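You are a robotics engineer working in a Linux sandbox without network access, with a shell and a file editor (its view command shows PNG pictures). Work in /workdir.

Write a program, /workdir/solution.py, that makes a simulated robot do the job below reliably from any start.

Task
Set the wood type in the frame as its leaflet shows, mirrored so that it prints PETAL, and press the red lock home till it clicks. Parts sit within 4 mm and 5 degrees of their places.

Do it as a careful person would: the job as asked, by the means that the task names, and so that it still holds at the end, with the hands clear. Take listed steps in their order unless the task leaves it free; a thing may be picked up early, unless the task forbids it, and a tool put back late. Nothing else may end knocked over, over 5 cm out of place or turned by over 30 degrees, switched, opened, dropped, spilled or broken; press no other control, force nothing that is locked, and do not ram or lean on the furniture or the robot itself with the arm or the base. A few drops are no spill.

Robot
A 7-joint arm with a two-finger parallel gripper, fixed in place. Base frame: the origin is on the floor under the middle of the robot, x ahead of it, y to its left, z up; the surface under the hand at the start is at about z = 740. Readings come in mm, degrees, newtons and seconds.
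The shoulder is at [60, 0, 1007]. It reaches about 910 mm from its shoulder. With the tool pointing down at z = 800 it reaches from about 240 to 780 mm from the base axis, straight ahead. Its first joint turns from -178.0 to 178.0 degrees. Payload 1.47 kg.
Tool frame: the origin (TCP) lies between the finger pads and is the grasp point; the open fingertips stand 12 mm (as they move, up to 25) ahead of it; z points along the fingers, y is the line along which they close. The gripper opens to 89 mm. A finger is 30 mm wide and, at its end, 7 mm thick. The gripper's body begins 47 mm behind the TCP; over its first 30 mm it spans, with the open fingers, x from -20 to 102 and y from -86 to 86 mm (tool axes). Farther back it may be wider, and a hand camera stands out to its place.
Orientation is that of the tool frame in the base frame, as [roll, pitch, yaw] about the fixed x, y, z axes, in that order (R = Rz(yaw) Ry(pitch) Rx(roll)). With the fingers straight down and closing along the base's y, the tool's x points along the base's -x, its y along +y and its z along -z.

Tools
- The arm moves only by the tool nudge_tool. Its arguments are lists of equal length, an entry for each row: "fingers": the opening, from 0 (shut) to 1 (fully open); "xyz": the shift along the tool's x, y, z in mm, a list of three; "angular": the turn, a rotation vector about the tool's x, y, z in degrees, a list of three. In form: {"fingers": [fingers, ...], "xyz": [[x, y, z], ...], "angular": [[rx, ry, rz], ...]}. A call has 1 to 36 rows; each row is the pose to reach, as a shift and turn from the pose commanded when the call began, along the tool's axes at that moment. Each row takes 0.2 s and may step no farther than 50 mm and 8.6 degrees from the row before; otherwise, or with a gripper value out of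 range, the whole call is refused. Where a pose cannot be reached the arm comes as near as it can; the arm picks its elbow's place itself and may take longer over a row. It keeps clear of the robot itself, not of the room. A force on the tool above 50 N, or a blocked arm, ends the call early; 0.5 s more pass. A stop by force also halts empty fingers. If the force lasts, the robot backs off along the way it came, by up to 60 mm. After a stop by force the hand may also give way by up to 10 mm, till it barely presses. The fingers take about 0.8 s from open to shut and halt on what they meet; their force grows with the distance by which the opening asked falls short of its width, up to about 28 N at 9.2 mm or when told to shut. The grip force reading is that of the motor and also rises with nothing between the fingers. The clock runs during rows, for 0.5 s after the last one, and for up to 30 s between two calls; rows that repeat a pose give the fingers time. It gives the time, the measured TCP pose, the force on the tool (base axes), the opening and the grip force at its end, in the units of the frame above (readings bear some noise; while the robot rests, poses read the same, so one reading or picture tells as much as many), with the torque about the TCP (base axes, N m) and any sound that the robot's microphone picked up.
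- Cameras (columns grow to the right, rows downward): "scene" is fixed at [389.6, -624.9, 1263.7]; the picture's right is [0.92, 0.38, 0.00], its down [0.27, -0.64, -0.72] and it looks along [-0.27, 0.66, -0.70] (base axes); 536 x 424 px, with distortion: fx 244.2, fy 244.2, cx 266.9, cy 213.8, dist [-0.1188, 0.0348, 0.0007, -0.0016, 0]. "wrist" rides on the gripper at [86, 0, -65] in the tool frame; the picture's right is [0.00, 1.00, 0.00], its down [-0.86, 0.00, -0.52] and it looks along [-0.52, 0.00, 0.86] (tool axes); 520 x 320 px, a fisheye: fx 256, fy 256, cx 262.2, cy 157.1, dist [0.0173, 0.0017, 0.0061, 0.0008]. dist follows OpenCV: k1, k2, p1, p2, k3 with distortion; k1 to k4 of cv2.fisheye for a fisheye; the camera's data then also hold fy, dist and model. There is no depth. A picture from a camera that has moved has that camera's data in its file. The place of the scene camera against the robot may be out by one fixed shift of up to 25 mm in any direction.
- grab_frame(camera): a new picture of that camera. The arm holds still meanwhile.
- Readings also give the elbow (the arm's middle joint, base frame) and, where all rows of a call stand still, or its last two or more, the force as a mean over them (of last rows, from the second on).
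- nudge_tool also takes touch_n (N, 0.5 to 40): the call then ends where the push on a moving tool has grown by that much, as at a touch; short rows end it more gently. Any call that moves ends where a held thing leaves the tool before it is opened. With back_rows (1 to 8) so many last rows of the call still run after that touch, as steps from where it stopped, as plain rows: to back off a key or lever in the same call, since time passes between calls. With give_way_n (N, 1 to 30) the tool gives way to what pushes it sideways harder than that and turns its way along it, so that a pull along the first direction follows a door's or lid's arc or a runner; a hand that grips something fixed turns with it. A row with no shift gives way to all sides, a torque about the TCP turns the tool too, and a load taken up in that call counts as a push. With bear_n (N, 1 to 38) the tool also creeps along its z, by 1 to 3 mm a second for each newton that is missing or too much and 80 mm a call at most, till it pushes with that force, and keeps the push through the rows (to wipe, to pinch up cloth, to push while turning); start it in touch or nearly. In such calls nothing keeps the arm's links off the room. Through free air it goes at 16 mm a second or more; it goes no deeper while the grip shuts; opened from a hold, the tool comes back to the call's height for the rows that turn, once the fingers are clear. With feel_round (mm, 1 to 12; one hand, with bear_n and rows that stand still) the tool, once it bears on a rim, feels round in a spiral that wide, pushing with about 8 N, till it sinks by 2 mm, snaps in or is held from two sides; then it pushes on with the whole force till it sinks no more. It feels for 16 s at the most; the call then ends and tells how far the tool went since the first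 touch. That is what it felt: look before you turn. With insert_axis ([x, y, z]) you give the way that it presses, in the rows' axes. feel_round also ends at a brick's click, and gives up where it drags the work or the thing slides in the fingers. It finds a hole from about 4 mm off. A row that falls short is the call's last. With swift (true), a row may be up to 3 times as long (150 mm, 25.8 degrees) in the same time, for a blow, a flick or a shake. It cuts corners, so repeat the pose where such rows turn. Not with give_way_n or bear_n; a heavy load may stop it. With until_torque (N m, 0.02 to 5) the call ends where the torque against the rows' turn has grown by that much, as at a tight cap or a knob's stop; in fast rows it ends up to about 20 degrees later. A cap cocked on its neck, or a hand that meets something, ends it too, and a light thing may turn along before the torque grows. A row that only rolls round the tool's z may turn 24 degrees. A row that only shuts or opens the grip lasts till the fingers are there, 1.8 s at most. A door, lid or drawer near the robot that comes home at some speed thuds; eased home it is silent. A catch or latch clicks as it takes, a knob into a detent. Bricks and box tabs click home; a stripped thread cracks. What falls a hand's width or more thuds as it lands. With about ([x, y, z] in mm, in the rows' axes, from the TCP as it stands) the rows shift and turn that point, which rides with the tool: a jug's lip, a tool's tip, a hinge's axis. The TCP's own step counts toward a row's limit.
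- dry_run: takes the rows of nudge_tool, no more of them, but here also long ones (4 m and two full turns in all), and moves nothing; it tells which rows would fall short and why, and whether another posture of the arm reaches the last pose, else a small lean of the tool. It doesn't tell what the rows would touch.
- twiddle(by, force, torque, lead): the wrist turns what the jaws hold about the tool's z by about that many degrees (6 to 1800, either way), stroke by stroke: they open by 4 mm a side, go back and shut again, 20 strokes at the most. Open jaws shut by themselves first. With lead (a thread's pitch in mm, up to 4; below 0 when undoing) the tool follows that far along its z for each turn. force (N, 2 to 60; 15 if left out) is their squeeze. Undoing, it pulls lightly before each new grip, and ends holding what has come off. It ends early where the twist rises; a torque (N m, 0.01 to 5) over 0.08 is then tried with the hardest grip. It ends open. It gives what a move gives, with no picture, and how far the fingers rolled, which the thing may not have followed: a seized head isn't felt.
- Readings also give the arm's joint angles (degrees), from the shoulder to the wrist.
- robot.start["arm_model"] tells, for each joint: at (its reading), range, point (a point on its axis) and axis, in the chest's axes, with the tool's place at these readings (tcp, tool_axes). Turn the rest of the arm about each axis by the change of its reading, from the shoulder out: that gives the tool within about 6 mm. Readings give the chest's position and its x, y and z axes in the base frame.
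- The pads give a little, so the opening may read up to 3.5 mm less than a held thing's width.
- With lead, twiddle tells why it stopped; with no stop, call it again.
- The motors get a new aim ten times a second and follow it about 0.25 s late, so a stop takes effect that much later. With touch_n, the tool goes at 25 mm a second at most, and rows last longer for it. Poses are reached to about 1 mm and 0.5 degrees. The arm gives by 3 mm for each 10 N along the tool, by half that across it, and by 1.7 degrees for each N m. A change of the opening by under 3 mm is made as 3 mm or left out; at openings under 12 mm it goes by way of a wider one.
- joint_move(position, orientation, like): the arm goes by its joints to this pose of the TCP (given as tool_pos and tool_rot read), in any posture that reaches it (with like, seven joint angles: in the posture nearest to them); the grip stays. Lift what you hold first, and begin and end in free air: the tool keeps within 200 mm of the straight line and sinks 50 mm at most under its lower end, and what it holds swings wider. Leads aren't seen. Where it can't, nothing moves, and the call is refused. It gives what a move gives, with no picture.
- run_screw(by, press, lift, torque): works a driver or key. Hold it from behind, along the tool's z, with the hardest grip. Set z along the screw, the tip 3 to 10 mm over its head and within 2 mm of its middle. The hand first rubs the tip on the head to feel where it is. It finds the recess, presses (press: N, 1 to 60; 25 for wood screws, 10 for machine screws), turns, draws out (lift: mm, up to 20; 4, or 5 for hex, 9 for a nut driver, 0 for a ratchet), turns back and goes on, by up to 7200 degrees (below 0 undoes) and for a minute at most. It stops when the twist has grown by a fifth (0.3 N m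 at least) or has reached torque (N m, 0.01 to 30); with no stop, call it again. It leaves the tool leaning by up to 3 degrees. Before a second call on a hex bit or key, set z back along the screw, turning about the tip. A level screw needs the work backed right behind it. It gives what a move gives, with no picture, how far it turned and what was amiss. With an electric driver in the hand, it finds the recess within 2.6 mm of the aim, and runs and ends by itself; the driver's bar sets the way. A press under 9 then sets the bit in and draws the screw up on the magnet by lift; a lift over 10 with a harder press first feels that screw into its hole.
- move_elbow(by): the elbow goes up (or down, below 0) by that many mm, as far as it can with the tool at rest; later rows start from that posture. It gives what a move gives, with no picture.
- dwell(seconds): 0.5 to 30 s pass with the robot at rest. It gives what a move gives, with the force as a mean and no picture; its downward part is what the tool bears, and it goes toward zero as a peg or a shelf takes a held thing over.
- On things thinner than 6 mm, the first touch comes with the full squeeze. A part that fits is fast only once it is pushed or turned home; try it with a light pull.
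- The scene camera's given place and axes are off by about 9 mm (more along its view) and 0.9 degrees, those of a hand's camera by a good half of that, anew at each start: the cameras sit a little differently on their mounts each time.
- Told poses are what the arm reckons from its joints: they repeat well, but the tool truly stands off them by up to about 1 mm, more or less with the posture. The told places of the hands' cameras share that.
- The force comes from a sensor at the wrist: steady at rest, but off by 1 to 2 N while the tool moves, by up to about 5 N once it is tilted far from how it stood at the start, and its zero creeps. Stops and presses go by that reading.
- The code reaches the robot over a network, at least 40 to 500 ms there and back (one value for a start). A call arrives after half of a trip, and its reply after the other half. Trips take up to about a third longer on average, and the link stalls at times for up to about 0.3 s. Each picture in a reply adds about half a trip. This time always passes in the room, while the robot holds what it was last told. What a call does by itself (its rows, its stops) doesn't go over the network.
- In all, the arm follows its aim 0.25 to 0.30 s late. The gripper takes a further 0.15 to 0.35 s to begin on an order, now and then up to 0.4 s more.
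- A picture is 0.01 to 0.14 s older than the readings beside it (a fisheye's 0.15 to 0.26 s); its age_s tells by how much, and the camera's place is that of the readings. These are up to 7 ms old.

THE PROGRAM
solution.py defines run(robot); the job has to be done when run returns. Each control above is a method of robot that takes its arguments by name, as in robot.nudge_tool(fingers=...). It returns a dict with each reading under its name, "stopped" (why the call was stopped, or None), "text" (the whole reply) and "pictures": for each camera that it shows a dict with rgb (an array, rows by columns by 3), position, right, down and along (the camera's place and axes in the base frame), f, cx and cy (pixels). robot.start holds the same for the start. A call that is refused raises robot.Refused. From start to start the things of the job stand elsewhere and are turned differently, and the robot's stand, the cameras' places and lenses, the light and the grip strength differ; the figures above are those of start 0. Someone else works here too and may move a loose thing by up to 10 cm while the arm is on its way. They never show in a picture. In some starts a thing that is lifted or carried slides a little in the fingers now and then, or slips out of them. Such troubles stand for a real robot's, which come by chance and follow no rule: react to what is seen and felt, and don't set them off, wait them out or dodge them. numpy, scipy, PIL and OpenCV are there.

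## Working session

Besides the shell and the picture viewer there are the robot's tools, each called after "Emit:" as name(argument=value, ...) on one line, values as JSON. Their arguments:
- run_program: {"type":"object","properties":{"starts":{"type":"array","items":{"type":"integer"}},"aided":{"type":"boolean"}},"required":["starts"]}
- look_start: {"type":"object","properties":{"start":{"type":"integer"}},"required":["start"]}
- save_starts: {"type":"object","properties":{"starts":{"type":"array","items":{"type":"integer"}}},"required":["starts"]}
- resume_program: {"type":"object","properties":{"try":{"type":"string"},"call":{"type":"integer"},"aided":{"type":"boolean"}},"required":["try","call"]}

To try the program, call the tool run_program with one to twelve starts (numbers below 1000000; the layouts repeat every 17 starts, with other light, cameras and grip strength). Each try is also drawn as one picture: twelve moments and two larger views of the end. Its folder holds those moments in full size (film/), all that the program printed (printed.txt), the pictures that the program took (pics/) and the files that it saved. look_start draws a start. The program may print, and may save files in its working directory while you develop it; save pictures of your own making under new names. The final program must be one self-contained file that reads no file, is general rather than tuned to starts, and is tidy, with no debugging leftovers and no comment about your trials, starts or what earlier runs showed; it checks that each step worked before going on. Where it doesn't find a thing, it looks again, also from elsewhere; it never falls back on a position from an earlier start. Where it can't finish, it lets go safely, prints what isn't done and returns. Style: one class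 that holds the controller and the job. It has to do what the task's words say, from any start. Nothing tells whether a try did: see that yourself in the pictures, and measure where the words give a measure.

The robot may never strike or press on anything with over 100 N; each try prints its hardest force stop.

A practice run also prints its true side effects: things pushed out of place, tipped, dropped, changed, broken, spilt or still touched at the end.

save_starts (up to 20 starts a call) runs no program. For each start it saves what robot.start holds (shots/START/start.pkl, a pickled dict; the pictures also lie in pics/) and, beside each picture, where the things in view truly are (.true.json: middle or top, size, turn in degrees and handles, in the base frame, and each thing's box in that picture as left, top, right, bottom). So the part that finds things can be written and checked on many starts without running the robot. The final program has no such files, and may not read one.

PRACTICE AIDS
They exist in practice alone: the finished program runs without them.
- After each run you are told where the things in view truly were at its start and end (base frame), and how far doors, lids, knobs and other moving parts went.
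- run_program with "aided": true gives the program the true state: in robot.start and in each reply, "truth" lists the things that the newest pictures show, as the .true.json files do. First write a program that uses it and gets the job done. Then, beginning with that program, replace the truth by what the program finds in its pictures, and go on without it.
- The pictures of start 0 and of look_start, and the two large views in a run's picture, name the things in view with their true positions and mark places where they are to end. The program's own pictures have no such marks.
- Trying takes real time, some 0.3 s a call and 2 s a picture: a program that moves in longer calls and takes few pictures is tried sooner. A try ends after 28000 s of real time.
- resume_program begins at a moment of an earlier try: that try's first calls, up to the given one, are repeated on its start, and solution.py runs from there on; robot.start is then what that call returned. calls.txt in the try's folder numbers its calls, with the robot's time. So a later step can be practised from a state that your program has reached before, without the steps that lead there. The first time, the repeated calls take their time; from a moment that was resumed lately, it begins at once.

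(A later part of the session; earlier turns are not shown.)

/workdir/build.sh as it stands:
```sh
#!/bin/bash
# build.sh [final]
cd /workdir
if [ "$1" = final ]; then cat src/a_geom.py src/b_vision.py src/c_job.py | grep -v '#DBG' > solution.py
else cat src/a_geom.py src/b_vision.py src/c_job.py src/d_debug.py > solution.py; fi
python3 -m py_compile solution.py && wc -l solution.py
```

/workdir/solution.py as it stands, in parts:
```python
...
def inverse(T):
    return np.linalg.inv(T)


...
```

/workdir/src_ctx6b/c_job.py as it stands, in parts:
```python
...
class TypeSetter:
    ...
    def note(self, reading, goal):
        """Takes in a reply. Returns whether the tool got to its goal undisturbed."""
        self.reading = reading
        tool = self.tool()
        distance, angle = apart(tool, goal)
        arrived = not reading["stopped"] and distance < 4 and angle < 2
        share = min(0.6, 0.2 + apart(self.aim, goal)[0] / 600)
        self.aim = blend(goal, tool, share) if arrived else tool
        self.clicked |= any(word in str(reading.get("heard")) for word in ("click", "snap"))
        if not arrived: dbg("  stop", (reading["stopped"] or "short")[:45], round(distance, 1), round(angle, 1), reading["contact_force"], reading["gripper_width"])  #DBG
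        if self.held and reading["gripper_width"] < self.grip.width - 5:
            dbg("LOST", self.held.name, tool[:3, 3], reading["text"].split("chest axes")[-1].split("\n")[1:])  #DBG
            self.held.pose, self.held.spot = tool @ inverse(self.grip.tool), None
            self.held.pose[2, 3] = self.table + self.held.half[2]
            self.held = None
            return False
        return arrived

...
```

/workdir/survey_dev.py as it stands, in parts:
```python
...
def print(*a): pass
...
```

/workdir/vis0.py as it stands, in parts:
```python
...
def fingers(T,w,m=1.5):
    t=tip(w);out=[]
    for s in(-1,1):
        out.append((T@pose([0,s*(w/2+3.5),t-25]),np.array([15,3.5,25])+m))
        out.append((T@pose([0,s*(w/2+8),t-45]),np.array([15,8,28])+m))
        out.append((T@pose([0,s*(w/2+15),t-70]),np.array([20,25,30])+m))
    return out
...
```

```bash
cd /workdir && sed -n 520,1000p src/c_job.py
```

```text
            views = list(islice(looks, 2))
            if not (views and self.recognise(part, views, area) and upright(part.pose)):
                views += looks
                if not (views and self.recognise(part, views, area, thorough=True)):
                    return False
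            if norm((part.pose[:3, 3] - middle)[:2]) < 45:
                return True
            hint = part.pose
        return False

    def locate(self, part):
        """Finds a part from close by, surveying the table again if it isn't at its last place."""
        if part.pose is not None and self.seek_near(part, part.pose):
            return
        for rings in (SECOND_SURVEY, SURVEY) * 2:
            part.pose, views = None, self.survey(rings)
            if self.recognise(part, views) or self.recognise(part, views, thorough=True):
                hints = [part.pose]
            else:
                hints = self.guesses(part, views, AREA, thorough=True)[:1]
            if any(self.seek_near(part, hint) for hint in hints):
                return
        raise RuntimeError(f"the part {part.name} can't be found")

    def in_slot(self, part, T):
        """Whether a part at pose T is in its place and leaves room. The lock may stand proud."""
        play = 1.8 if part is self.parts[-2] else 3.2
        back, proud = (1.5, 6.5) if part.name == "lock" else (3.5, 3.0)
        for flip in part.flips:
            offset = inverse(self.frame.pose @ part.slot) @ T @ flip
            (x, y, z), turn = offset[:3, 3], turn_of(offset)
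            end = x + part.half[1] * abs(offset[0, 1])
            if norm(turn) < 20 and norm(offset[:3, 3]) < 20: dbg("  offset", part.name, offset)  #DBG
            if (-back < x and end < play and abs(y) < 2.2 and -2.5 < z < proud
                    and norm(turn[:2]) < 4 and abs(turn[2]) < 7):
                return True
        return False

    # ------------------------------------------------------------ planning

    def room_for(self, tool, opening, things, floor):
        """How freely the empty hand gets to a pose and away again; negative if it can't."""
        if lowest(self.hand(tool, opening)) < self.table + floor:
            return -1.0
        poses = (tool, tool @ APPROACH, raised(tool @ APPROACH, 25))
        room = min(self.clearance(self.hand(T, opening), things) for T in poses)
        return room if room < 0 or all(self.joints_for(T) is not None for T in poses[::2]) else -1.0

    def can_pick(self, part, T, grip, floor, room):
        """Whether a grip has room and hasn't failed twice; notes how far to open for it."""
        tool, others = T @ grip.tool, self.things(part)
        if sum(max(apart(tool, tried)) < 7 for tried in part.tried) > 1:
            return False
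        for gap in (14, 7):
            grip.opening = grip.span + gap
            if self.room_for(tool, grip.opening, others, floor) > room:
                return self.clearance(self.hand(tool, grip.width), others) > -0.7
        return False

    def plan_setting(self, part, T, floor):
        """A grip that takes a part from pose T straight into its slot, or None."""
        others = self.things(part, self.frame, *(other for other in self.parts if other.is_set))
        options, roll = [], self.reading["joint angles"][6]
        for flip in part.flips:
            for grip in setting_grips(part, T @ flip):
                tool = self.frame.pose @ part.slot @ grip.tool
                grip.tool, grip.slot = flip @ grip.tool, part.slot @ inverse(flip)
                if (self.room_for(tool, grip.width + 6, others, 0) > 0
                        and self.can_pick(part, T, grip, floor, 0)):
                    first, last = self.joints_for(T @ grip.tool)[6], self.joints_for(tool)[6]
                    options.append((abs(first - roll) + abs(last - first), grip))
        return min(options, key=lambda option: option[0], default=(0, None))[1]

    def resting(self, part, grip, T, spot):
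        """Pose T brought down on a spot till the part or a finger meets the table, if it's free."""
        T, opening, others = placed(T, spot), grip.span + 5, self.things(part)
        fingers = lowest(self.hand(T @ grip.tool, opening)) - 1.0
        T = raised(T, self.table - min(lowest(solids(part, T)), fingers))
        if (self.clearance(solids(part, T), others) < 25
                or self.room_for(T @ grip.tool, opening, others, 0.5) < 3
                or self.joints_for(raised(T @ grip.tool, TRAVEL_HEIGHT)) is None):
            return None
        points = np.vstack([box_surface(*solid, 15.0)
                            for solid in solids(part, T) + self.hand(T @ grip.tool, opening)])
        low = points[points[:, 2] < self.table + BOARD_RIM + 4]
        return T if self.not_bare.query(low[:, :2])[0].min() > 15 else None

    def turned_to_spot(self, part, grip, T, spot):
        """Yields the poses, turned from T about the vertical, in which a part fits on a spot."""
        for turn in sorted(range(-180, 180, 20), key=abs):
            swing = self.azimuth(spot) - self.azimuth(T[:3, 3]) + turn
            goal = self.resting(part, grip, pose(turn=(0, 0, swing)) @ T, spot)
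            if goal is not None:
                yield goal

    def plan_rolling(self, part, T, spot):
        """A grip and a goal that tip a part on a spot toward upright, or None."""
        for grip, roll in rolling_grips(part, T):
            if self.can_pick(part, T, grip, BARE_FLOOR, 2):
                rolled = levelled(T) @ grip.stance @ roll @ inverse(grip.stance)
                grip.goal = next(self.turned_to_spot(part, grip, rolled, spot), None)
                if grip.goal is not None:
                    return grip
        return None

    def plan_finishing(self, part, T, spot):
        """A grip that sets a part if it stands upright, or else rolls it if it lies on a spot."""
        if upright(T):
            return self.plan_setting(part, T, RIM_FLOOR if spot is None else BARE_FLOOR)
        return None if spot is None else self.plan_rolling(part, T, spot)

    def plan_moving(self, part):
        """A grip and a goal on a bare spot from which a part can be set or rolled, or None."""
        T, candidates = part.pose, moving_grips(part, part.pose)
        usual = RIM_FLOOR if part.spot is None else BARE_FLOOR
        least = lowest(solids(part, T)) - self.table + 1.5
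        for floor, room in ((usual, 3), (usual, 0), (least, 0)):
            grips = (grip for grip in candidates if self.can_pick(part, T, grip, floor, room))
            for grip, spot in ((g, s) for g in islice(grips, 0, 20, 4) for s in self.spots):
                for goal in self.turned_to_spot(part, grip, levelled(T), spot):
                    if self.plan_finishing(part, goal, spot):
                        grip.goal = goal
                        return grip
        return None

    # ------------------------------------------------------------ handling

    def pick(self, part, grip):
        """Takes a part after a last look at it. False if it has gone or wasn't caught."""
        self.opening = grip.opening
        part.tried.append(part.pose @ grip.tool)
        hover = part.pose @ grip.tool @ APPROACH
        if not (self.travel(hover) and self.creep(hover, step=5.0)):
            return False
        result = self.examine(part, part.pose, [self.look()], (3, 3, 0.3, 0.3, 0.3, 4), 5)
        if result is None or apart(result.pose, part.pose)[0] > 5:
            dbg("gone", part.name)  #DBG
            return False
        dbg("  refine", inverse(part.pose) @ result.pose)  #DBG
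        part.pose = result.pose
        tool = part.pose @ grip.tool
        if self.creep(tool @ pose((0, 0, -18)), tool, step=3.0):
            self.set_opening(max(0.0, grip.width - 10.5))
            dbg("  grip", part.name, grip.width, self.reading["gripper_width"], self.reading["grip_force"], self.reading["contact_force"])  #DBG
            if grip.width - 4 < self.reading["gripper_width"] < grip.span + 1.5:
                self.held, self.grip, part.spot = part, grip, None
                return self.move(raised(self.aim, 12), step=4.0)
            self.set_opening(grip.opening)
        self.move(self.aim @ APPROACH, step=10.0)
        return False

    def release(self, gap, drag=0.0):
        """Opens the fingers a little, drags them level toward the wrist, and draws them back."""
        part, self.held = self.held, None
        part.pose = self.aim @ inverse(self.grip.tool)
        self.set_opening(self.grip.span + gap)
        if drag:
            way = np.r_[self.aim[:2, 2], 0]
            self.creep(pose(-drag * way / norm(way)) @ self.aim, step=1.0)
        self.move(self.aim @ pose((0, 0, -10)), self.aim @ APPROACH, step=8.0)

    def put_down(self, goal):
        """Sets the held part down on the table; if on an edge, the fingers tip it over that."""
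        part, tool = self.held, goal @ self.grip.tool
        deeper, gap, drag = (5.0, 0.5, 8.0) if tilt_of(goal) > 20 else (0.0, 5.0, 0.0)
        if not self.travel(tool):
            return
        if self.creep(raised(tool, 10), step=5.0):
            self.creep(raised(tool, -deeper), step=1.2)
        if self.held and self.aim[2, 3] < tool[2, 3] + 20:
            self.release(gap, drag)
            part.spot = np.r_[goal[:2, 3], self.table]

    def measure_held(self):
        """Measures the frame and the held part in one picture. False if either is amiss."""
        part, grip, view = self.held, self.grip, self.look()
        guess, result = view.tool @ inverse(grip.tool), None
        pitch = min(1.5, 30 / part.half[0])
        if part.name == "bar":
            guess = slid_to_end(part, guess, view)
            dbg("  end", guess is not None and inverse(view.tool @ inverse(grip.tool)) @ guess)  #DBG
            if guess is None:
                return False
        for doubt in (0.8, 2.0, 4.0):
            wider = fit(part, guess, [view], (doubt, 0.5, doubt / 2, 0.5, pitch * doubt, 0.7),
                        self.blockers(), max(3, 3 * doubt), view.tool[:3, :3])
            if result is None or wider.share > result.share + 0.06:
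                result = wider
        dbg("  held", round(result.share, 2), round(result.found), inverse(guess) @ result.pose)  #DBG
        dbg_fit(self, part, result, None, [view])  #DBG
        if result.share < 0.4:
            return False
        grip.tool = inverse(result.pose) @ view.tool
        if self.track_frame([view]):
            return True
        self.locate_frame()
        return False

    def over_slot(self, x, y, z):
        """The tool's pose that puts the held part at this offset from its slot."""
        return self.frame.pose @ pose((x, y, z)) @ self.grip.slot @ self.grip.tool

    def slot_offset(self):
        return self.frame.pose[:3, :3].T @ (self.aim - self.over_slot(0, 0, 0))[:3, 3]

    def lower_and_slide(self, start, end):
        """Lowers the held part where it has room, and slides it along the floor into its slot."""
        self.creep(self.over_slot(*start, 11), self.over_slot(*start, 0.3), step=1.0)
        height = self.slot_offset()[2]
        dbg("  down", round(height, 1), self.slot_offset(), self.reading["contact_force"])  #DBG
        if not self.held or height > 2.7:
            return False
        self.creep(self.over_slot(*end, 0.3 if height < 0.8 else height + 0.3), step=0.8)
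        dbg("  slid", self.slot_offset(), self.reading["contact_force"])  #DBG
        return True

    def lower_lock(self, y):
        """Feels for the last block, goes down beside it into the channel, and on to the seat."""
        self.creep(self.over_slot(2, y, 11), self.over_slot(-2.8, y, 11), step=0.6)
        x = self.slot_offset()[0] + 0.9
        dbg("  felt", self.slot_offset(), self.reading["contact_force"])  #DBG
        self.move(self.over_slot(x, y, 11))
        if not self.creep(self.over_slot(x, y, 5), step=1.0):
            return False
        self.creep(self.over_slot(max(x, 0), y, 5), step=0.6)
        self.creep(self.over_slot(self.slot_offset()[0] - 0.2, y, 0.3), step=1.0)
        dbg("  down", round(self.slot_offset()[2], 1), self.slot_offset(), self.reading["contact_force"])  #DBG
        return self.slot_offset()[2] < 4.7

    def insert(self, part):
        """Sets the held part into the frame; if it doesn't go down, tries a little to the side."""
        x, y = {"bar": (0, -5), "lock": (2, -2)}.get(part.name, (4.5, -2))
        for shift in (0, 0.7, -0.7):
            if not (self.held and self.travel(self.over_slot(x, y, 0)) and self.measure_held()
                    and self.creep(self.over_slot(x, y, 30), self.over_slot(x, y, 11), step=3.0)
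                    and self.measure_held()):
                continue
            if part.name == "bar":
                down = self.lower_and_slide((shift, y), (shift, 0))
            elif part.name == "lock":
                down = self.lower_lock(shift + 0.2)
            else:
                down = self.lower_and_slide((x, shift + 0.2), (-0.3, shift + 0.2))
            if down and self.held:
                self.release(6)

    def set_aside(self):
        """Puts the held part on a bare spot."""
        T = levelled(self.aim @ inverse(self.grip.tool))
        for spot in self.spots:
            for goal in islice(self.turned_to_spot(self.held, self.grip, T, spot), 1):
                self.put_down(goal)
                if not self.held:
                    return
        raise RuntimeError(f"there is no place to put the part {self.held.name} down")

    def move_away(self, part):
        """Takes a part that is in the way to a bare spot. False if there is no way to do so."""
        self.locate(part)
        grip = self.plan_moving(part)
        dbg_plan(self, part, grip)  #DBG
        if grip and self.pick(part, grip):
            self.put_down(grip.goal)
        return grip is not None

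    def make_room(self, part):
        """Moves a loose part away from one that can't be gripped."""
        others = [other for other in self.parts if other is not part and not other.is_set
                  and other.pose is not None and apart(other.pose, part.pose)[0] < 200]
        for other in sorted(others, key=lambda other: apart(other.pose, part.pose)[0])[:3]:
            if self.move_away(other):
                return

    def on_frame(self, part):
        return (part.pose is not None
                and self.clearance(solids(part, part.pose), [self.frame]) < 12)

    def review(self, parts, point, count):
        """Looks at the frame from some sides, and notes which of the parts sit in their slots."""
        views = list(islice(self.look_around(point), count))
        if not self.track_frame(views):
            self.locate_frame()
        for part in parts:
            slot = self.frame.pose @ part.slot
            near = part.pose is not None and apart(part.pose, slot)[0] < 6
            guesses = [slot, part.pose] if near else []
            sigma = (2, 2, 2, 1.5, 1.5, 3)
            if part.name == "bar":
                guesses, sigma = guesses[:1], (1, 1, 0.02, 0.02, 0.02, 1)
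            results = [self.examine(part, guess, views, sigma, 4) for guess in guesses]
            best = max(filter(None, results), key=lambda result: result.evidence, default=None)
            part.is_set = bool(best) and self.in_slot(part, best.pose)
            if best:
                part.pose = best.pose
            if not part.is_set: dbg("REVIEW not in slot", part.name, best and round(best.share, 2))  #DBG
            elif part.name == "bar": dbg("  barshare", round(best.share, 2))  #DBG

    def advance(self, part):
        """Does the next thing that brings a part nearer to its slot."""
        index = [other.name for other in self.parts].index(part.name)
        if self.held:
            return self.set_aside()
        self.locate(part)
        if self.on_frame(part):
            self.review([part], part.pose[:3, 3], 4)
            if part.is_set:
                return
        for other in self.parts[:index:-1]:
            other.is_set = False
            if self.on_frame(other) and self.move_away(other):
                return
        grip = self.plan_finishing(part, part.pose, part.spot) or self.plan_moving(part)
        dbg_plan(self, part, grip)  #DBG
        if not grip:
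            part.tried, part.setbacks = [], part.setbacks + 1
            if part.setbacks > 5:
                raise RuntimeError(f"the fingers can't get at the part {part.name}")
            self.make_room(part)
        elif not self.pick(part, grip):
            return
        elif grip.goal is not None:
            self.put_down(grip.goal)
        else:
            self.insert(part)
            nearby = self.parts[max(0, index - 1):index] + ([] if self.held else [part])
            self.review(nearby, (self.frame.pose @ part.slot)[:3, 3], 2)

    def set_parts(self, parts):
        """Works on the first of the parts that isn't in its slot, till all of them are."""
        for _ in range(70):
            part = next((part for part in parts if not part.is_set), None)
            if part is None:
                return
            self.advance(part)
        raise RuntimeError(f"the part {part.name} can't be set")

    def press_lock(self, lock):
        """Presses on the lock's button with the shut fingers, harder each time, till it clicks."""
        self.opening, self.clicked = 0.0, False
        top = placed(self.frame.pose, apply(lock.pose, (0, 0, lock.half[2] + BUTTON_HEIGHT)))
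        tools = [top @ pose((shift, 0, finger_reach(0))) @ facing(yaw)
                 for yaw, shift in ((90, 0), (-90, 0), (0, 7), (180, 7))]
        tool = next((T for T in tools if self.room_for(T, 1, [self.leaflet], 0) > 0), None)
        if tool is not None and self.travel(tool) and self.creep(raised(tool, 6), step=4.0):
            self.creep(raised(tool, -3), step=1.0)
            dbg("  touch", self.aim[2, 3] - tool[2, 3], self.reading["contact_force"])  #DBG
            for force in (14, 22, 30, 38):
                if not self.clicked:
                    self.bear(force)
            if not self.clicked:
                self.send([raised(self.aim, -2)] * 4)
            self.bear(2)
            self.move(raised(self.aim, 35), step=8.0)

    # ------------------------------------------------------------ the job

    def explore(self):
        """Surveys the table, calibrates the camera and notes where everything lies."""
        radius, bearing, azimuths = SURVEY[0]
        self.reset_posture(self.polar(radius, azimuths[0], bearing, SURVEY_HEIGHT + 50))
        views = []
        for rings in (SURVEY, SECOND_SURVEY, SURVEY):
            self.correction = np.eye(4)
            views = self.survey(rings)
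            if (self.find_leaflet(views) and self.find_frame(views)
                    and any(self.calibrate() for _ in range(2))):
                break
        else:
            raise RuntimeError("the frame and its leaflet can't be found")
        for view in views:
            view.camera = view.camera @ self.correction
        self.find_leaflet(views)
        self.map_table(views)
        for part in self.parts:
            self.recognise(part, views)
        missing = [part for part in self.parts if part.pose is None]
        if missing:
            views += self.survey(SECOND_SURVEY)
            for part in missing:
                self.recognise(part, views)

    def review_line(self, parts):
        """Looks at the whole line. Returns whether all of these parts sit in their slots."""
        self.review(parts, raised(self.frame.pose, 20)[:3, 3], 4)
        return all(part.is_set for part in parts)

    def set_line(self):
        """Sets the bar and the blocks, and again those that a look at the line shows amiss."""
        for _ in range(3):
            self.set_parts(self.parts[:-1])
            if self.review_line(self.parts[:-1]):
                return

    def lock_line(self):
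        """Sets the lock and presses it home."""
        for _ in range(3):
            self.set_parts(self.parts)
            self.press_lock(self.parts[-1])
            self.review_line(self.parts)
            if self.clicked:
                return
        raise RuntimeError("the lock doesn't click")

    def let_go(self):
        """Lowers whatever is held till it touches, and takes the hand clear."""
        if self.held:
            self.creep(raised(self.aim, self.table - lowest(self.hand(self.aim))))
        if self.held:
            self.release(6)
        self.opening = OPEN
        if not self.travel(self.drawn_in(self.aim)):
            self.move(raised(self.aim, 40))

    def run(self):
        try:
            self.explore()
            dbg_test(self)  #DBG
            self.set_line()
            self.lock_line()
        except Exception as error:
            dbg(traceback.format_exc())  #DBG
            print(f"Stopped: {error}.")
        self.let_go()
        amiss = [part.name for part in self.parts if not part.is_set]
        if amiss:
            print(f"Not done: not seen in place are {', '.join(amiss)}.")
        if not self.clicked:
            print("Not done: the lock isn't pressed home.")
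        elif not amiss:
            print("The line is set and locked.")


def run(robot):
    robot = DebugRobot(robot)  #DBG
    TypeSetter(robot).run()
    robot.close()  #DBG
```

```bash
cd /workdir && cp -r src src_ctx7a && python3 - <<'E'
p='src/c_job.py'
s=open(p).read()
a='''            self.held.pose, self.held.spot = tool @ inverse(self.grip.tool), None
'''
b='''            print(f"The part {self.held.name} has slipped from the fingers.")
'''+a
assert s.count(a)==1
open(p,'w').write(s.replace(a,b))
E
./build.sh final && grep -n "dbg\|traceback\|DBG" solution.py; awk 'length>100' solution.py | wc -l; sed -n 1,60p solution.py; ls runs | tail -15
```

```text
1683 solution.py
0
"""Sets a line of wood type in its frame, mirrored so that it prints PETAL, and locks it.

The hand camera surveys the table and is calibrated on the frame. Each part is then found by
fitting a model of its edges to the pictures, brought upright and within reach if need be,
measured in the fingers, set into the frame and checked there.

Lengths are in mm and angles in degrees; poses are 4 x 4 matrices. A part's x runs along the
line from the fern to the lock, its y toward the top of the letters, and its z up.
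"""
from itertools import islice, product
from types import SimpleNamespace

import cv2
import numpy as np
from scipy.spatial import cKDTree
from scipy.spatial.transform import Rotation

# The line as the leaflet shows it, from left to right: name and width.
LINE = (("fern", 30.0), ("L", 19.0), ("A", 27.0), ("T", 24.0), ("E", 20.0), ("P", 22.0),
        ("tulip", 26.0))
BLOCK_DEPTH, BLOCK_HEIGHT, INK_HEIGHT = 34.0, 23.3, 24.1
BAR_SIZE, LOCK_SIZE = (187.6, 14.0, 16.0), (18.0, 34.0, 22.0)
BUTTON_RADIUS, BUTTON_HEIGHT = 5.2, 1.2

# The frame, whose origin lies on the table under its middle.
PLATE, WALLS, CHANNEL = (111.0, 44.5), (108.0, 38.0), (94.8, 25.1)
FLOOR, WALL_TOP = 10.0, 18.1
LOCK_MARK = (85.3, -7.5)
LINE_START, LINE_Y = -94.2, -7.2

BOARD_RIM = 9.0
LEAFLET_WIDTH, LEAFLET_LENGTH, LEAFLET_SLOPE = 420.0, 305.0, 60.0

# Mixes of red, green and blue.
BRIGHTNESS, YELLOWNESS = np.float32([1, 1, 1]) / 3, np.float32([0.5, 0.5, -1])
REDNESS, WARMTH = np.float32([1, -2, 1]), np.float32([1, -1, 0])
WOOD_TINT = np.float32([-0.5, 1.5, -1])
WITHOUT_GLARE = np.float32([1, 0, -0.5])

# Outlines of the printing faces. The ornaments are symmetric and given by their right halves.
FERN = ((0, 13.7), (0.6, 13.4), (1.1, 12.2), (1.4, 8.4), (1.8, 8), (5.2, 9.1), (6.5, 8.7),
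        (6.4, 7.8), (5.2, 6.4), (2.8, 4.9), (0.9, 4.4), (0.7, 2.8), (1.3, 2.4), (2.9, 3.8),
        (5.7, 4.8), (8.1, 4.7), (7.5, 3.4), (5.4, 1.5), (3.2, 0.2), (0.7, -0.6), (0.9, -2.6),
        (4.3, -0.5), (7.9, 0.6), (9.4, 0.4), (9.2, -0.5), (6, -3.2), (3.9, -4.4), (0.7, -5.3),
        (0.9, -7.8), (4.5, -5.5), (7.7, -4), (9.3, -3.6), (10.9, -3.9), (10.7, -4.6),
        (7.7, -7.1), (4.7, -8.9), (0.7, -10.5), (0.6, -13.8))
TULIP = ((0, 13.9), (1.4, 13), (2.4, 11.6), (4.4, 12.6), (5.5, 12.5), (6.2, 11.8), (6.4, 10.2),
         (6.3, 8.6), (4.8, 4.8), (3.5, 2.9), (0.7, 0.1), (0.7, -5), (1.3, -8), (5.4, -4.1),
         (7, -3), (8.7, -2.5), (9.2, -3.4), (7.9, -6.5), (5.3, -9.9), (2.9, -12.1), (0, -14.1))


# ---------------------------------------------------------------- geometry

def pose(shift=(0, 0, 0), turn=(0, 0, 0)):
    """The pose with this origin and this rotation vector."""
    T = np.eye(4)
    T[:3, :3] = cv2.Rodrigues(np.radians(np.array(turn, float)))[0]
    T[:3, 3] = shift
    return T

029_start113
029_start114
029_start115
029_start116
029_start117
029_start118
030_start300
030_start301
030_start302
030_start303
030_start304
030_start305
030_start306
030_start307
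030_start308
```

Emit:
run_program(starts=[309,310,311,312,313,314,315,316,317])

```text
start 309: the program ran to its end; ended at 864 s after 364 calls; force stops 0; side effects: none; picture: runs/031_start309/film.png
truly, at the start (base frame, mm): type frame middle [590.0, 32.0, 749.0], turned -29.0 degrees; fern ornament block middle [573.0, -260.0, 758.0], turned -90.0 degrees; letter l block middle [678.0, -120.0, 752.0], turned -4.0 degrees; letter a block middle [605.0, 359.0, 758.0], turned -87.0 degrees; letter t block middle [807.0, 303.0, 752.0], turned -28.0 degrees; letter e block middle [744.0, -249.0, 752.0], turned -52.0 degrees; letter p block middle [567.0, 286.0, 758.0], turned -87.0 degrees; tulip ornament block middle [629.0, 250.0, 758.0], turned -132.0 degrees; spacing bar middle [663.0, -260.0, 754.0], turned -90.0 degrees; red spring lock middle [365.0, -246.0, 749.0], turned -168.0 degrees
truly, at the end (base frame, mm): type frame middle [590.0, 32.0, 749.0], turned -29.0 degrees; fern ornament block middle [517.0, 64.0, 762.0], turned -29.0 degrees; letter l block middle [538.0, 52.0, 762.0], turned -29.0 degrees; letter a block middle [559.0, 42.0, 762.0], turned -29.0 degrees; letter t block middle [581.0, 29.0, 762.0], turned -29.0 degrees; letter e block middle [601.0, 19.0, 762.0], turned -29.0 degrees; letter p block middle [619.0, 8.0, 762.0], turned -29.0 degrees; tulip ornament block middle [640.0, -3.0, 762.0], turned -29.0 degrees; spacing bar middle [598.0, 48.0, 758.0], turned -29.0 degrees; red spring lock middle [661.0, -15.0, 761.0], turned -29.0 degrees; type block board middle [602.0, 289.0, 744.0], turned -87.0 degrees; type setting leaflet middle [854.0, 38.0, 873.0], turned -90.0 degrees; type lock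 board middle [618.0, -260.0, 744.0], turned -90.0 degrees
The line is set and locked.

start 310: the program ran to its end; ended at 778 s after 358 calls; force stops 0; side effects: none; picture: runs/031_start310/film.png
truly, at the start (base frame, mm): type frame middle [623.0, -22.0, 749.0], turned 78.0 degrees; fern ornament block middle [578.0, -283.0, 758.0], turned -77.0 degrees; letter l block middle [784.0, 268.0, 752.0], turned -33.0 degrees; letter a block middle [601.0, 305.0, 758.0], turned 31.0 degrees; letter t block middle [652.0, 411.0, 752.0], turned -106.0 degrees; letter e block middle [471.0, -132.0, 752.0], turned 41.0 degrees; letter p block middle [570.0, 225.0, 758.0], turned -90.0 degrees; tulip ornament block middle [642.0, 197.0, 758.0], turned 47.0 degrees; spacing bar middle [660.0, -295.0, 754.0], turned -90.0 degrees; red spring lock middle [445.0, -417.0, 749.0], turned -149.0 degrees; type block board middle [615.0, 225.0, 744.0], turned -90.0 degrees
truly, at the end (base frame, mm): type frame middle [623.0, -22.0, 749.0], turned 78.0 degrees; fern ornament block middle [613.0, -101.0, 762.0], turned 78.0 degrees; letter l block middle [619.0, -78.0, 762.0], turned 78.0 degrees; letter a block middle [623.0, -55.0, 762.0], turned 78.0 degrees; letter t block middle [629.0, -30.0, 762.0], turned 78.0 degrees; letter e block middle [632.0, -8.0, 762.0], turned 78.0 degrees; letter p block middle [637.0, 13.0, 762.0], turned 78.0 degrees; tulip ornament block middle [642.0, 36.0, 762.0], turned 78.0 degrees; spacing bar middle [605.0, -19.0, 758.0], turned -102.0 degrees; red spring lock middle [647.0, 59.0, 761.0], turned 78.0 degrees; type block board middle [615.0, 225.0, 744.0], turned -90.0 degrees; type lock board middle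 [615.0, -295.0, 744.0], turned -90.0 degrees; type setting leaflet middle [858.0, -77.0, 873.0], turned -89.0 degrees
The line is set and locked.

start 311: the program ran to its end; ended at 939 s after 420 calls; force stops 0; side effects: none; picture: runs/031_start311/film.png
truly, at the start (base frame, mm): type frame middle [558.0, -33.0, 749.0], turned 128.0 degrees; fern ornament block middle [516.0, -270.0, 758.0], turned 84.0 degrees; letter l block middle [643.0, 143.0, 758.0], turned -23.0 degrees; letter a block middle [548.0, 279.0, 758.0], turned 167.0 degrees; letter t block middle [471.0, 401.0, 752.0], turned -19.0 degrees; letter e block middle [488.0, -214.0, 758.0], turned -19.0 degrees; letter p block middle [520.0, 225.0, 758.0], turned -90.0 degrees; tulip ornament block middle [605.0, 190.0, 758.0], turned -90.0 degrees; spacing bar middle [610.0, -295.0, 754.0], turned -90.0 degrees; red spring lock middle [505.0, -480.0, 749.0], turned -24.0 degrees; type lock board middle [565.0, -295.0, 744.0], turned -90.0 degrees
truly, at the end (base frame, mm): type frame middle [558.0, -33.0, 749.0], turned 128.0 degrees; fern ornament block middle [612.0, -91.0, 762.0], turned 128.0 degrees; letter l block middle [598.0, -72.0, 762.0], turned 128.0 degrees; letter a block middle [583.0, -54.0, 762.0], turned 128.0 degrees; letter t block middle [567.0, -34.0, 762.0], turned 128.0 degrees; letter e block middle [554.0, -16.0, 762.0], turned 128.0 degrees; letter p block middle [540.0, 0.0, 762.0], turned 128.0 degrees; tulip ornament block middle [526.0, 19.0, 762.0], turned 128.0 degrees; spacing bar middle [544.0, -45.0, 758.0], turned -52.0 degrees; red spring lock middle [511.0, 38.0, 761.0], turned -52.0 degrees; type setting leaflet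 middle [812.0, 15.0, 873.0], turned -91.0 degrees; type block board middle [565.0, 225.0, 744.0], turned -90.0 degrees; type lock board middle [565.0, -295.0, 744.0], turned -90.0 degrees
The part L has slipped from the fingers.
The part T has slipped from the fingers.
The line is set and locked.

start 312: the program ran to its end; ended at 838 s after 382 calls; force stops 0; side effects: none; picture: runs/031_start312/film.png
truly, at the start (base frame, mm): type frame middle [666.0, -76.0, 749.0], turned 13.0 degrees; fern ornament block middle [711.0, -271.0, 758.0], turned -135.0 degrees; letter l block middle [635.0, 169.0, 759.0], turned -90.0 degrees; letter a block middle [780.0, 296.0, 758.0], turned 108.0 degrees; letter t block middle [563.0, 101.0, 752.0], turned 79.0 degrees; letter e block middle [716.0, 40.0, 752.0], turned -162.0 degrees; letter p block middle [670.0, 225.0, 758.0], turned -90.0 degrees; tulip ornament block middle [755.0, 190.0, 758.0], turned -90.0 degrees; spacing bar middle [760.0, -295.0, 754.0], turned -90.0 degrees; red spring lock middle [584.0, -287.0, 749.0], turned 118.0 degrees
truly, at the end (base frame, mm): type frame middle [666.0, -76.0, 749.0], turned 13.0 degrees; fern ornament block middle [590.0, -101.0, 762.0], turned 13.0 degrees; letter l block middle [614.0, -95.0, 762.0], turned 13.0 degrees; letter a block middle [636.0, -90.0, 762.0], turned 13.0 degrees; letter t block middle [661.0, -84.0, 762.0], turned 13.0 degrees; letter e block middle [683.0, -79.0, 762.0], turned 13.0 degrees; letter p block middle [703.0, -75.0, 762.0], turned 13.0 degrees; tulip ornament block middle [727.0, -70.0, 762.0], turned 13.0 degrees; spacing bar middle [662.0, -59.0, 758.0], turned -167.0 degrees; red spring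 lock middle [750.0, -64.0, 761.0], turned -167.0 degrees; type lock board middle [715.0, -295.0, 744.0], turned -90.0 degrees; type block board middle [715.0, 225.0, 744.0], turned -90.0 degrees; type setting leaflet middle [973.0, -37.0, 873.0], turned -85.0 degrees
The line is set and locked.

start 313: the program ran to its end; ended at 768 s after 347 calls; force stops 0; side effects: none; picture: runs/031_start313/film.png
truly, at the start (base frame, mm): type frame middle [661.0, -82.0, 749.0], turned -85.0 degrees; fern ornament block middle [663.0, -329.0, 758.0], turned 30.0 degrees; letter l block middle [602.0, 214.0, 758.0], turned -10.0 degrees; letter a block middle [681.0, 220.0, 758.0], turned 175.0 degrees; letter t block middle [597.0, 321.0, 752.0], turned -140.0 degrees; letter e block middle [506.0, -155.0, 752.0], turned -113.0 degrees; letter p block middle [654.0, 157.0, 758.0], turned 60.0 degrees; tulip ornament block middle [711.0, 140.0, 758.0], turned -95.0 degrees; spacing bar middle [710.0, -345.0, 754.0], turned -90.0 degrees; red spring lock middle [540.0, -298.0, 749.0], turned 56.0 degrees; type lock board middle [665.0, -345.0, 744.0], turned -90.0 degrees; type setting leaflet middle [898.0, -98.0, 873.0], turned -90.0 degrees
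truly, at the end (base frame, mm): type frame middle [661.0, -82.0, 749.0], turned -85.0 degrees; fern ornament block middle [648.0, -3.0, 762.0], turned -85.0 degrees; letter l block middle [650.0, -28.0, 762.0], turned -85.0 degrees; letter a block middle [652.0, -51.0, 762.0], turned -85.0 degrees; letter t block middle [654.0, -76.0, 762.0], turned -85.0 degrees; letter e block middle [656.0, -98.0, 762.0], turned -85.0 degrees; letter p block middle [657.0, -120.0, 762.0], turned -85.0 degrees; tulip ornament block middle [659.0, -143.0, 762.0], turned -85.0 degrees; spacing bar middle [679.0, -81.0, 758.0], turned -85.0 degrees; red spring lock middle [661.0, -167.0, 761.0], turned 96.0 degrees; type block board middle [674.0, 179.0, 744.0], turned -95.0 degrees; type lock board middle [665.0, -345.0, 744.0], turned -90.0 degrees; type setting leaflet middle [898.0, -98.0, 873.0], turned -90.0 degrees
The line is set and locked.

start 314: the program ran to its end; ended at 881 s after 371 calls; force stops 0; side effects: none; picture: runs/031_start314/film.png
truly, at the start (base frame, mm): type frame middle [618.0, -18.0, 749.0], turned -155.0 degrees; fern ornament block middle [622.0, -277.0, 758.0], turned -10.0 degrees; letter l block middle [706.0, 163.0, 758.0], turned -104.0 degrees; letter a block middle [710.0, 294.0, 758.0], turned -68.0 degrees; letter t block middle [548.0, 199.0, 757.0], turned 127.0 degrees; letter e block middle [721.0, -142.0, 752.0], turned 137.0 degrees; letter p block middle [646.0, 216.0, 758.0], turned -5.0 degrees; tulip ornament block middle [701.0, 207.0, 758.0], turned -85.0 degrees; spacing bar middle [663.0, -298.0, 754.0], turned 88.0 degrees; red spring lock middle [629.0, -460.0, 749.0], turned 80.0 degrees
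truly, at the end (base frame, mm): type frame middle [618.0, -18.0, 749.0], turned -155.0 degrees; fern ornament block middle [688.0, 21.0, 762.0], turned -155.0 degrees; letter l block middle [665.0, 12.0, 762.0], turned -155.0 degrees; letter a block middle [644.0, 2.0, 762.0], turned -155.0 degrees; letter t block middle [621.0, -9.0, 762.0], turned -155.0 degrees; letter e block middle [601.0, -19.0, 762.0], turned -155.0 degrees; letter p block middle [582.0, -27.0, 762.0], turned -155.0 degrees; tulip ornament block middle [560.0, -37.0, 762.0], turned -155.0 degrees; spacing bar middle [626.0, -34.0, 758.0], turned 25.0 degrees; red spring lock middle [538.0, -47.0, 761.0], turned 25.0 degrees; type block board middle [658.0, 238.0, 744.0], turned -85.0 degrees; type lock board middle [665.0, -295.0, 744.0], turned -90.0 degrees; type setting leaflet middle [920.0, -3.0, 873.0], turned -93.0 degrees
The line is set and locked.

start 315: the program ran to its end; ended at 1605 s after 599 calls; force stops 0; side effects: none; picture: runs/031_start315/film.png
truly, at the start (base frame, mm): type frame middle [544.0, 14.0, 749.0], turned -75.0 degrees; fern ornament block middle [520.0, -245.0, 758.0], turned -90.0 degrees; letter l block middle [331.0, 216.0, 752.0], turned -7.0 degrees; letter a block middle [590.0, 357.0, 758.0], turned 83.0 degrees; letter t block middle [782.0, 257.0, 752.0], turned -147.0 degrees; letter e block middle [401.0, -70.0, 752.0], turned 152.0 degrees; letter p block middle [520.0, 275.0, 758.0], turned -90.0 degrees; tulip ornament block middle [571.0, 236.0, 758.0], turned 93.0 degrees; spacing bar middle [610.0, -245.0, 754.0], turned -90.0 degrees; red spring lock middle [611.0, -417.0, 749.0], turned 173.0 degrees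; type block board middle [565.0, 275.0, 744.0], turned -90.0 degrees; type setting leaflet middle [822.0, -17.0, 873.0], turned -81.0 degrees; type lock board middle [565.0, -245.0, 744.0], turned -90.0 degrees
truly, at the end (base frame, mm): type frame middle [544.0, 14.0, 749.0], turned -75.0 degrees; fern ornament block middle [517.0, 89.0, 762.0], turned -75.0 degrees; letter l block middle [523.0, 65.0, 762.0], turned -75.0 degrees; letter a block middle [528.0, 43.0, 762.0], turned -75.0 degrees; letter t block middle [536.0, 18.0, 762.0], turned -75.0 degrees; letter e block middle [541.0, -3.0, 762.0], turned -75.0 degrees; letter p block middle [547.0, -24.0, 762.0], turned -75.0 degrees; tulip ornament block middle [553.0, -47.0, 762.0], turned -75.0 degrees; spacing bar middle [561.0, 19.0, 758.0], turned -75.0 degrees; red spring lock middle [559.0, -70.0, 761.0], turned 105.0 degrees; type setting leaflet middle [822.0, -17.0, 873.0], turned -81.0 degrees; type lock board middle [565.0, -245.0, 744.0], turned -90.0 degrees; type block board middle [565.0, 275.0, 744.0], turned -90.0 degrees
The part bar has slipped from the fingers.
The part bar has slipped from the fingers.
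The part lock has slipped from the fingers.
The part lock has slipped from the fingers.
The part lock has slipped from the fingers.
The line is set and locked.

start 316: the program ran to its end; ended at 957 s after 386 calls; force stops 0; side effects: none; picture: runs/031_start316/film.png
truly, at the start (base frame, mm): type frame middle [670.0, 14.0, 749.0], turned -83.0 degrees; fern ornament block middle [616.0, -202.0, 758.0], turned -27.0 degrees; letter l block middle [541.0, -64.0, 752.0], turned -171.0 degrees; letter a block middle [678.0, 288.0, 758.0], turned 1.0 degrees; letter t block middle [592.0, 466.0, 752.0], turned 83.0 degrees; letter e block middle [457.0, -121.0, 752.0], turned -163.0 degrees; letter p block middle [646.0, 239.0, 758.0], turned 91.0 degrees; tulip ornament block middle [700.0, 237.0, 758.0], turned -88.0 degrees; spacing bar middle [710.0, -245.0, 754.0], turned -90.0 degrees; red spring lock middle [669.0, -337.0, 755.0], turned -101.0 degrees; type lock board middle [665.0, -245.0, 744.0], turned -90.0 degrees
truly, at the end (base frame, mm): type frame middle [735.0, 34.0, 749.0], turned -76.0 degrees; fern ornament block middle [709.0, 110.0, 762.0], turned -76.0 degrees; letter l block middle [715.0, 86.0, 762.0], turned -76.0 degrees; letter a block middle [721.0, 64.0, 762.0], turned -76.0 degrees; letter t block middle [726.0, 39.0, 762.0], turned -76.0 degrees; letter e block middle [731.0, 17.0, 762.0], turned -76.0 degrees; letter p block middle [737.0, -3.0, 762.0], turned -76.0 degrees; tulip ornament block middle [743.0, -26.0, 762.0], turned -76.0 degrees; spacing bar middle [753.0, 38.0, 758.0], turned -76.0 degrees; red spring lock middle [748.0, -50.0, 761.0], turned -77.0 degrees; type block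 board middle [658.0, 270.0, 744.0], turned -88.0 degrees; type lock board middle [665.0, -245.0, 744.0], turned -90.0 degrees; type setting leaflet middle [917.0, 32.0, 873.0], turned -90.0 degrees
The line is set and locked.

start 317: the program ran to its end; ended at 856 s after 366 calls; force stops 0; side effects: none; picture: runs/031_start317/film.png
truly, at the start (base frame, mm): type frame middle [619.0, -32.0, 749.0], turned -77.0 degrees; fern ornament block middle [620.0, -295.0, 758.0], turned -90.0 degrees; letter l block middle [763.0, 65.0, 752.0], turned -64.0 degrees; letter a block middle [681.0, 289.0, 758.0], turned 65.0 degrees; letter t block middle [462.0, 350.0, 752.0], turned 57.0 degrees; letter e block middle [395.0, -116.0, 752.0], turned -22.0 degrees; letter p block middle [620.0, 225.0, 758.0], turned -90.0 degrees; tulip ornament block middle [671.0, 199.0, 758.0], turned 157.0 degrees; spacing bar middle [714.0, -312.0, 754.0], turned -109.0 degrees; red spring lock middle [660.0, -475.0, 749.0], turned -88.0 degrees
truly, at the end (base frame, mm): type frame middle [619.0, -32.0, 749.0], turned -77.0 degrees; fern ornament block middle [594.0, 44.0, 762.0], turned -77.0 degrees; letter l block middle [601.0, 20.0, 762.0], turned -77.0 degrees; letter a block middle [605.0, -3.0, 762.0], turned -77.0 degrees; letter t block middle [611.0, -27.0, 762.0], turned -77.0 degrees; letter e block middle [616.0, -49.0, 762.0], turned -77.0 degrees; letter p block middle [620.0, -70.0, 762.0], turned -77.0 degrees; tulip ornament block middle [626.0, -93.0, 762.0], turned -78.0 degrees; spacing bar middle [637.0, -28.0, 758.0], turned -77.0 degrees; red spring lock middle [630.0, -117.0, 761.0], turned -78.0 degrees; type block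 board middle [665.0, 225.0, 744.0], turned -90.0 degrees; type lock board middle [665.0, -295.0, 744.0], turned -90.0 degrees; type setting leaflet middle [907.0, -37.0, 873.0], turned -89.0 degrees
The part T has slipped from the fingers.
The line is set and locked.
```

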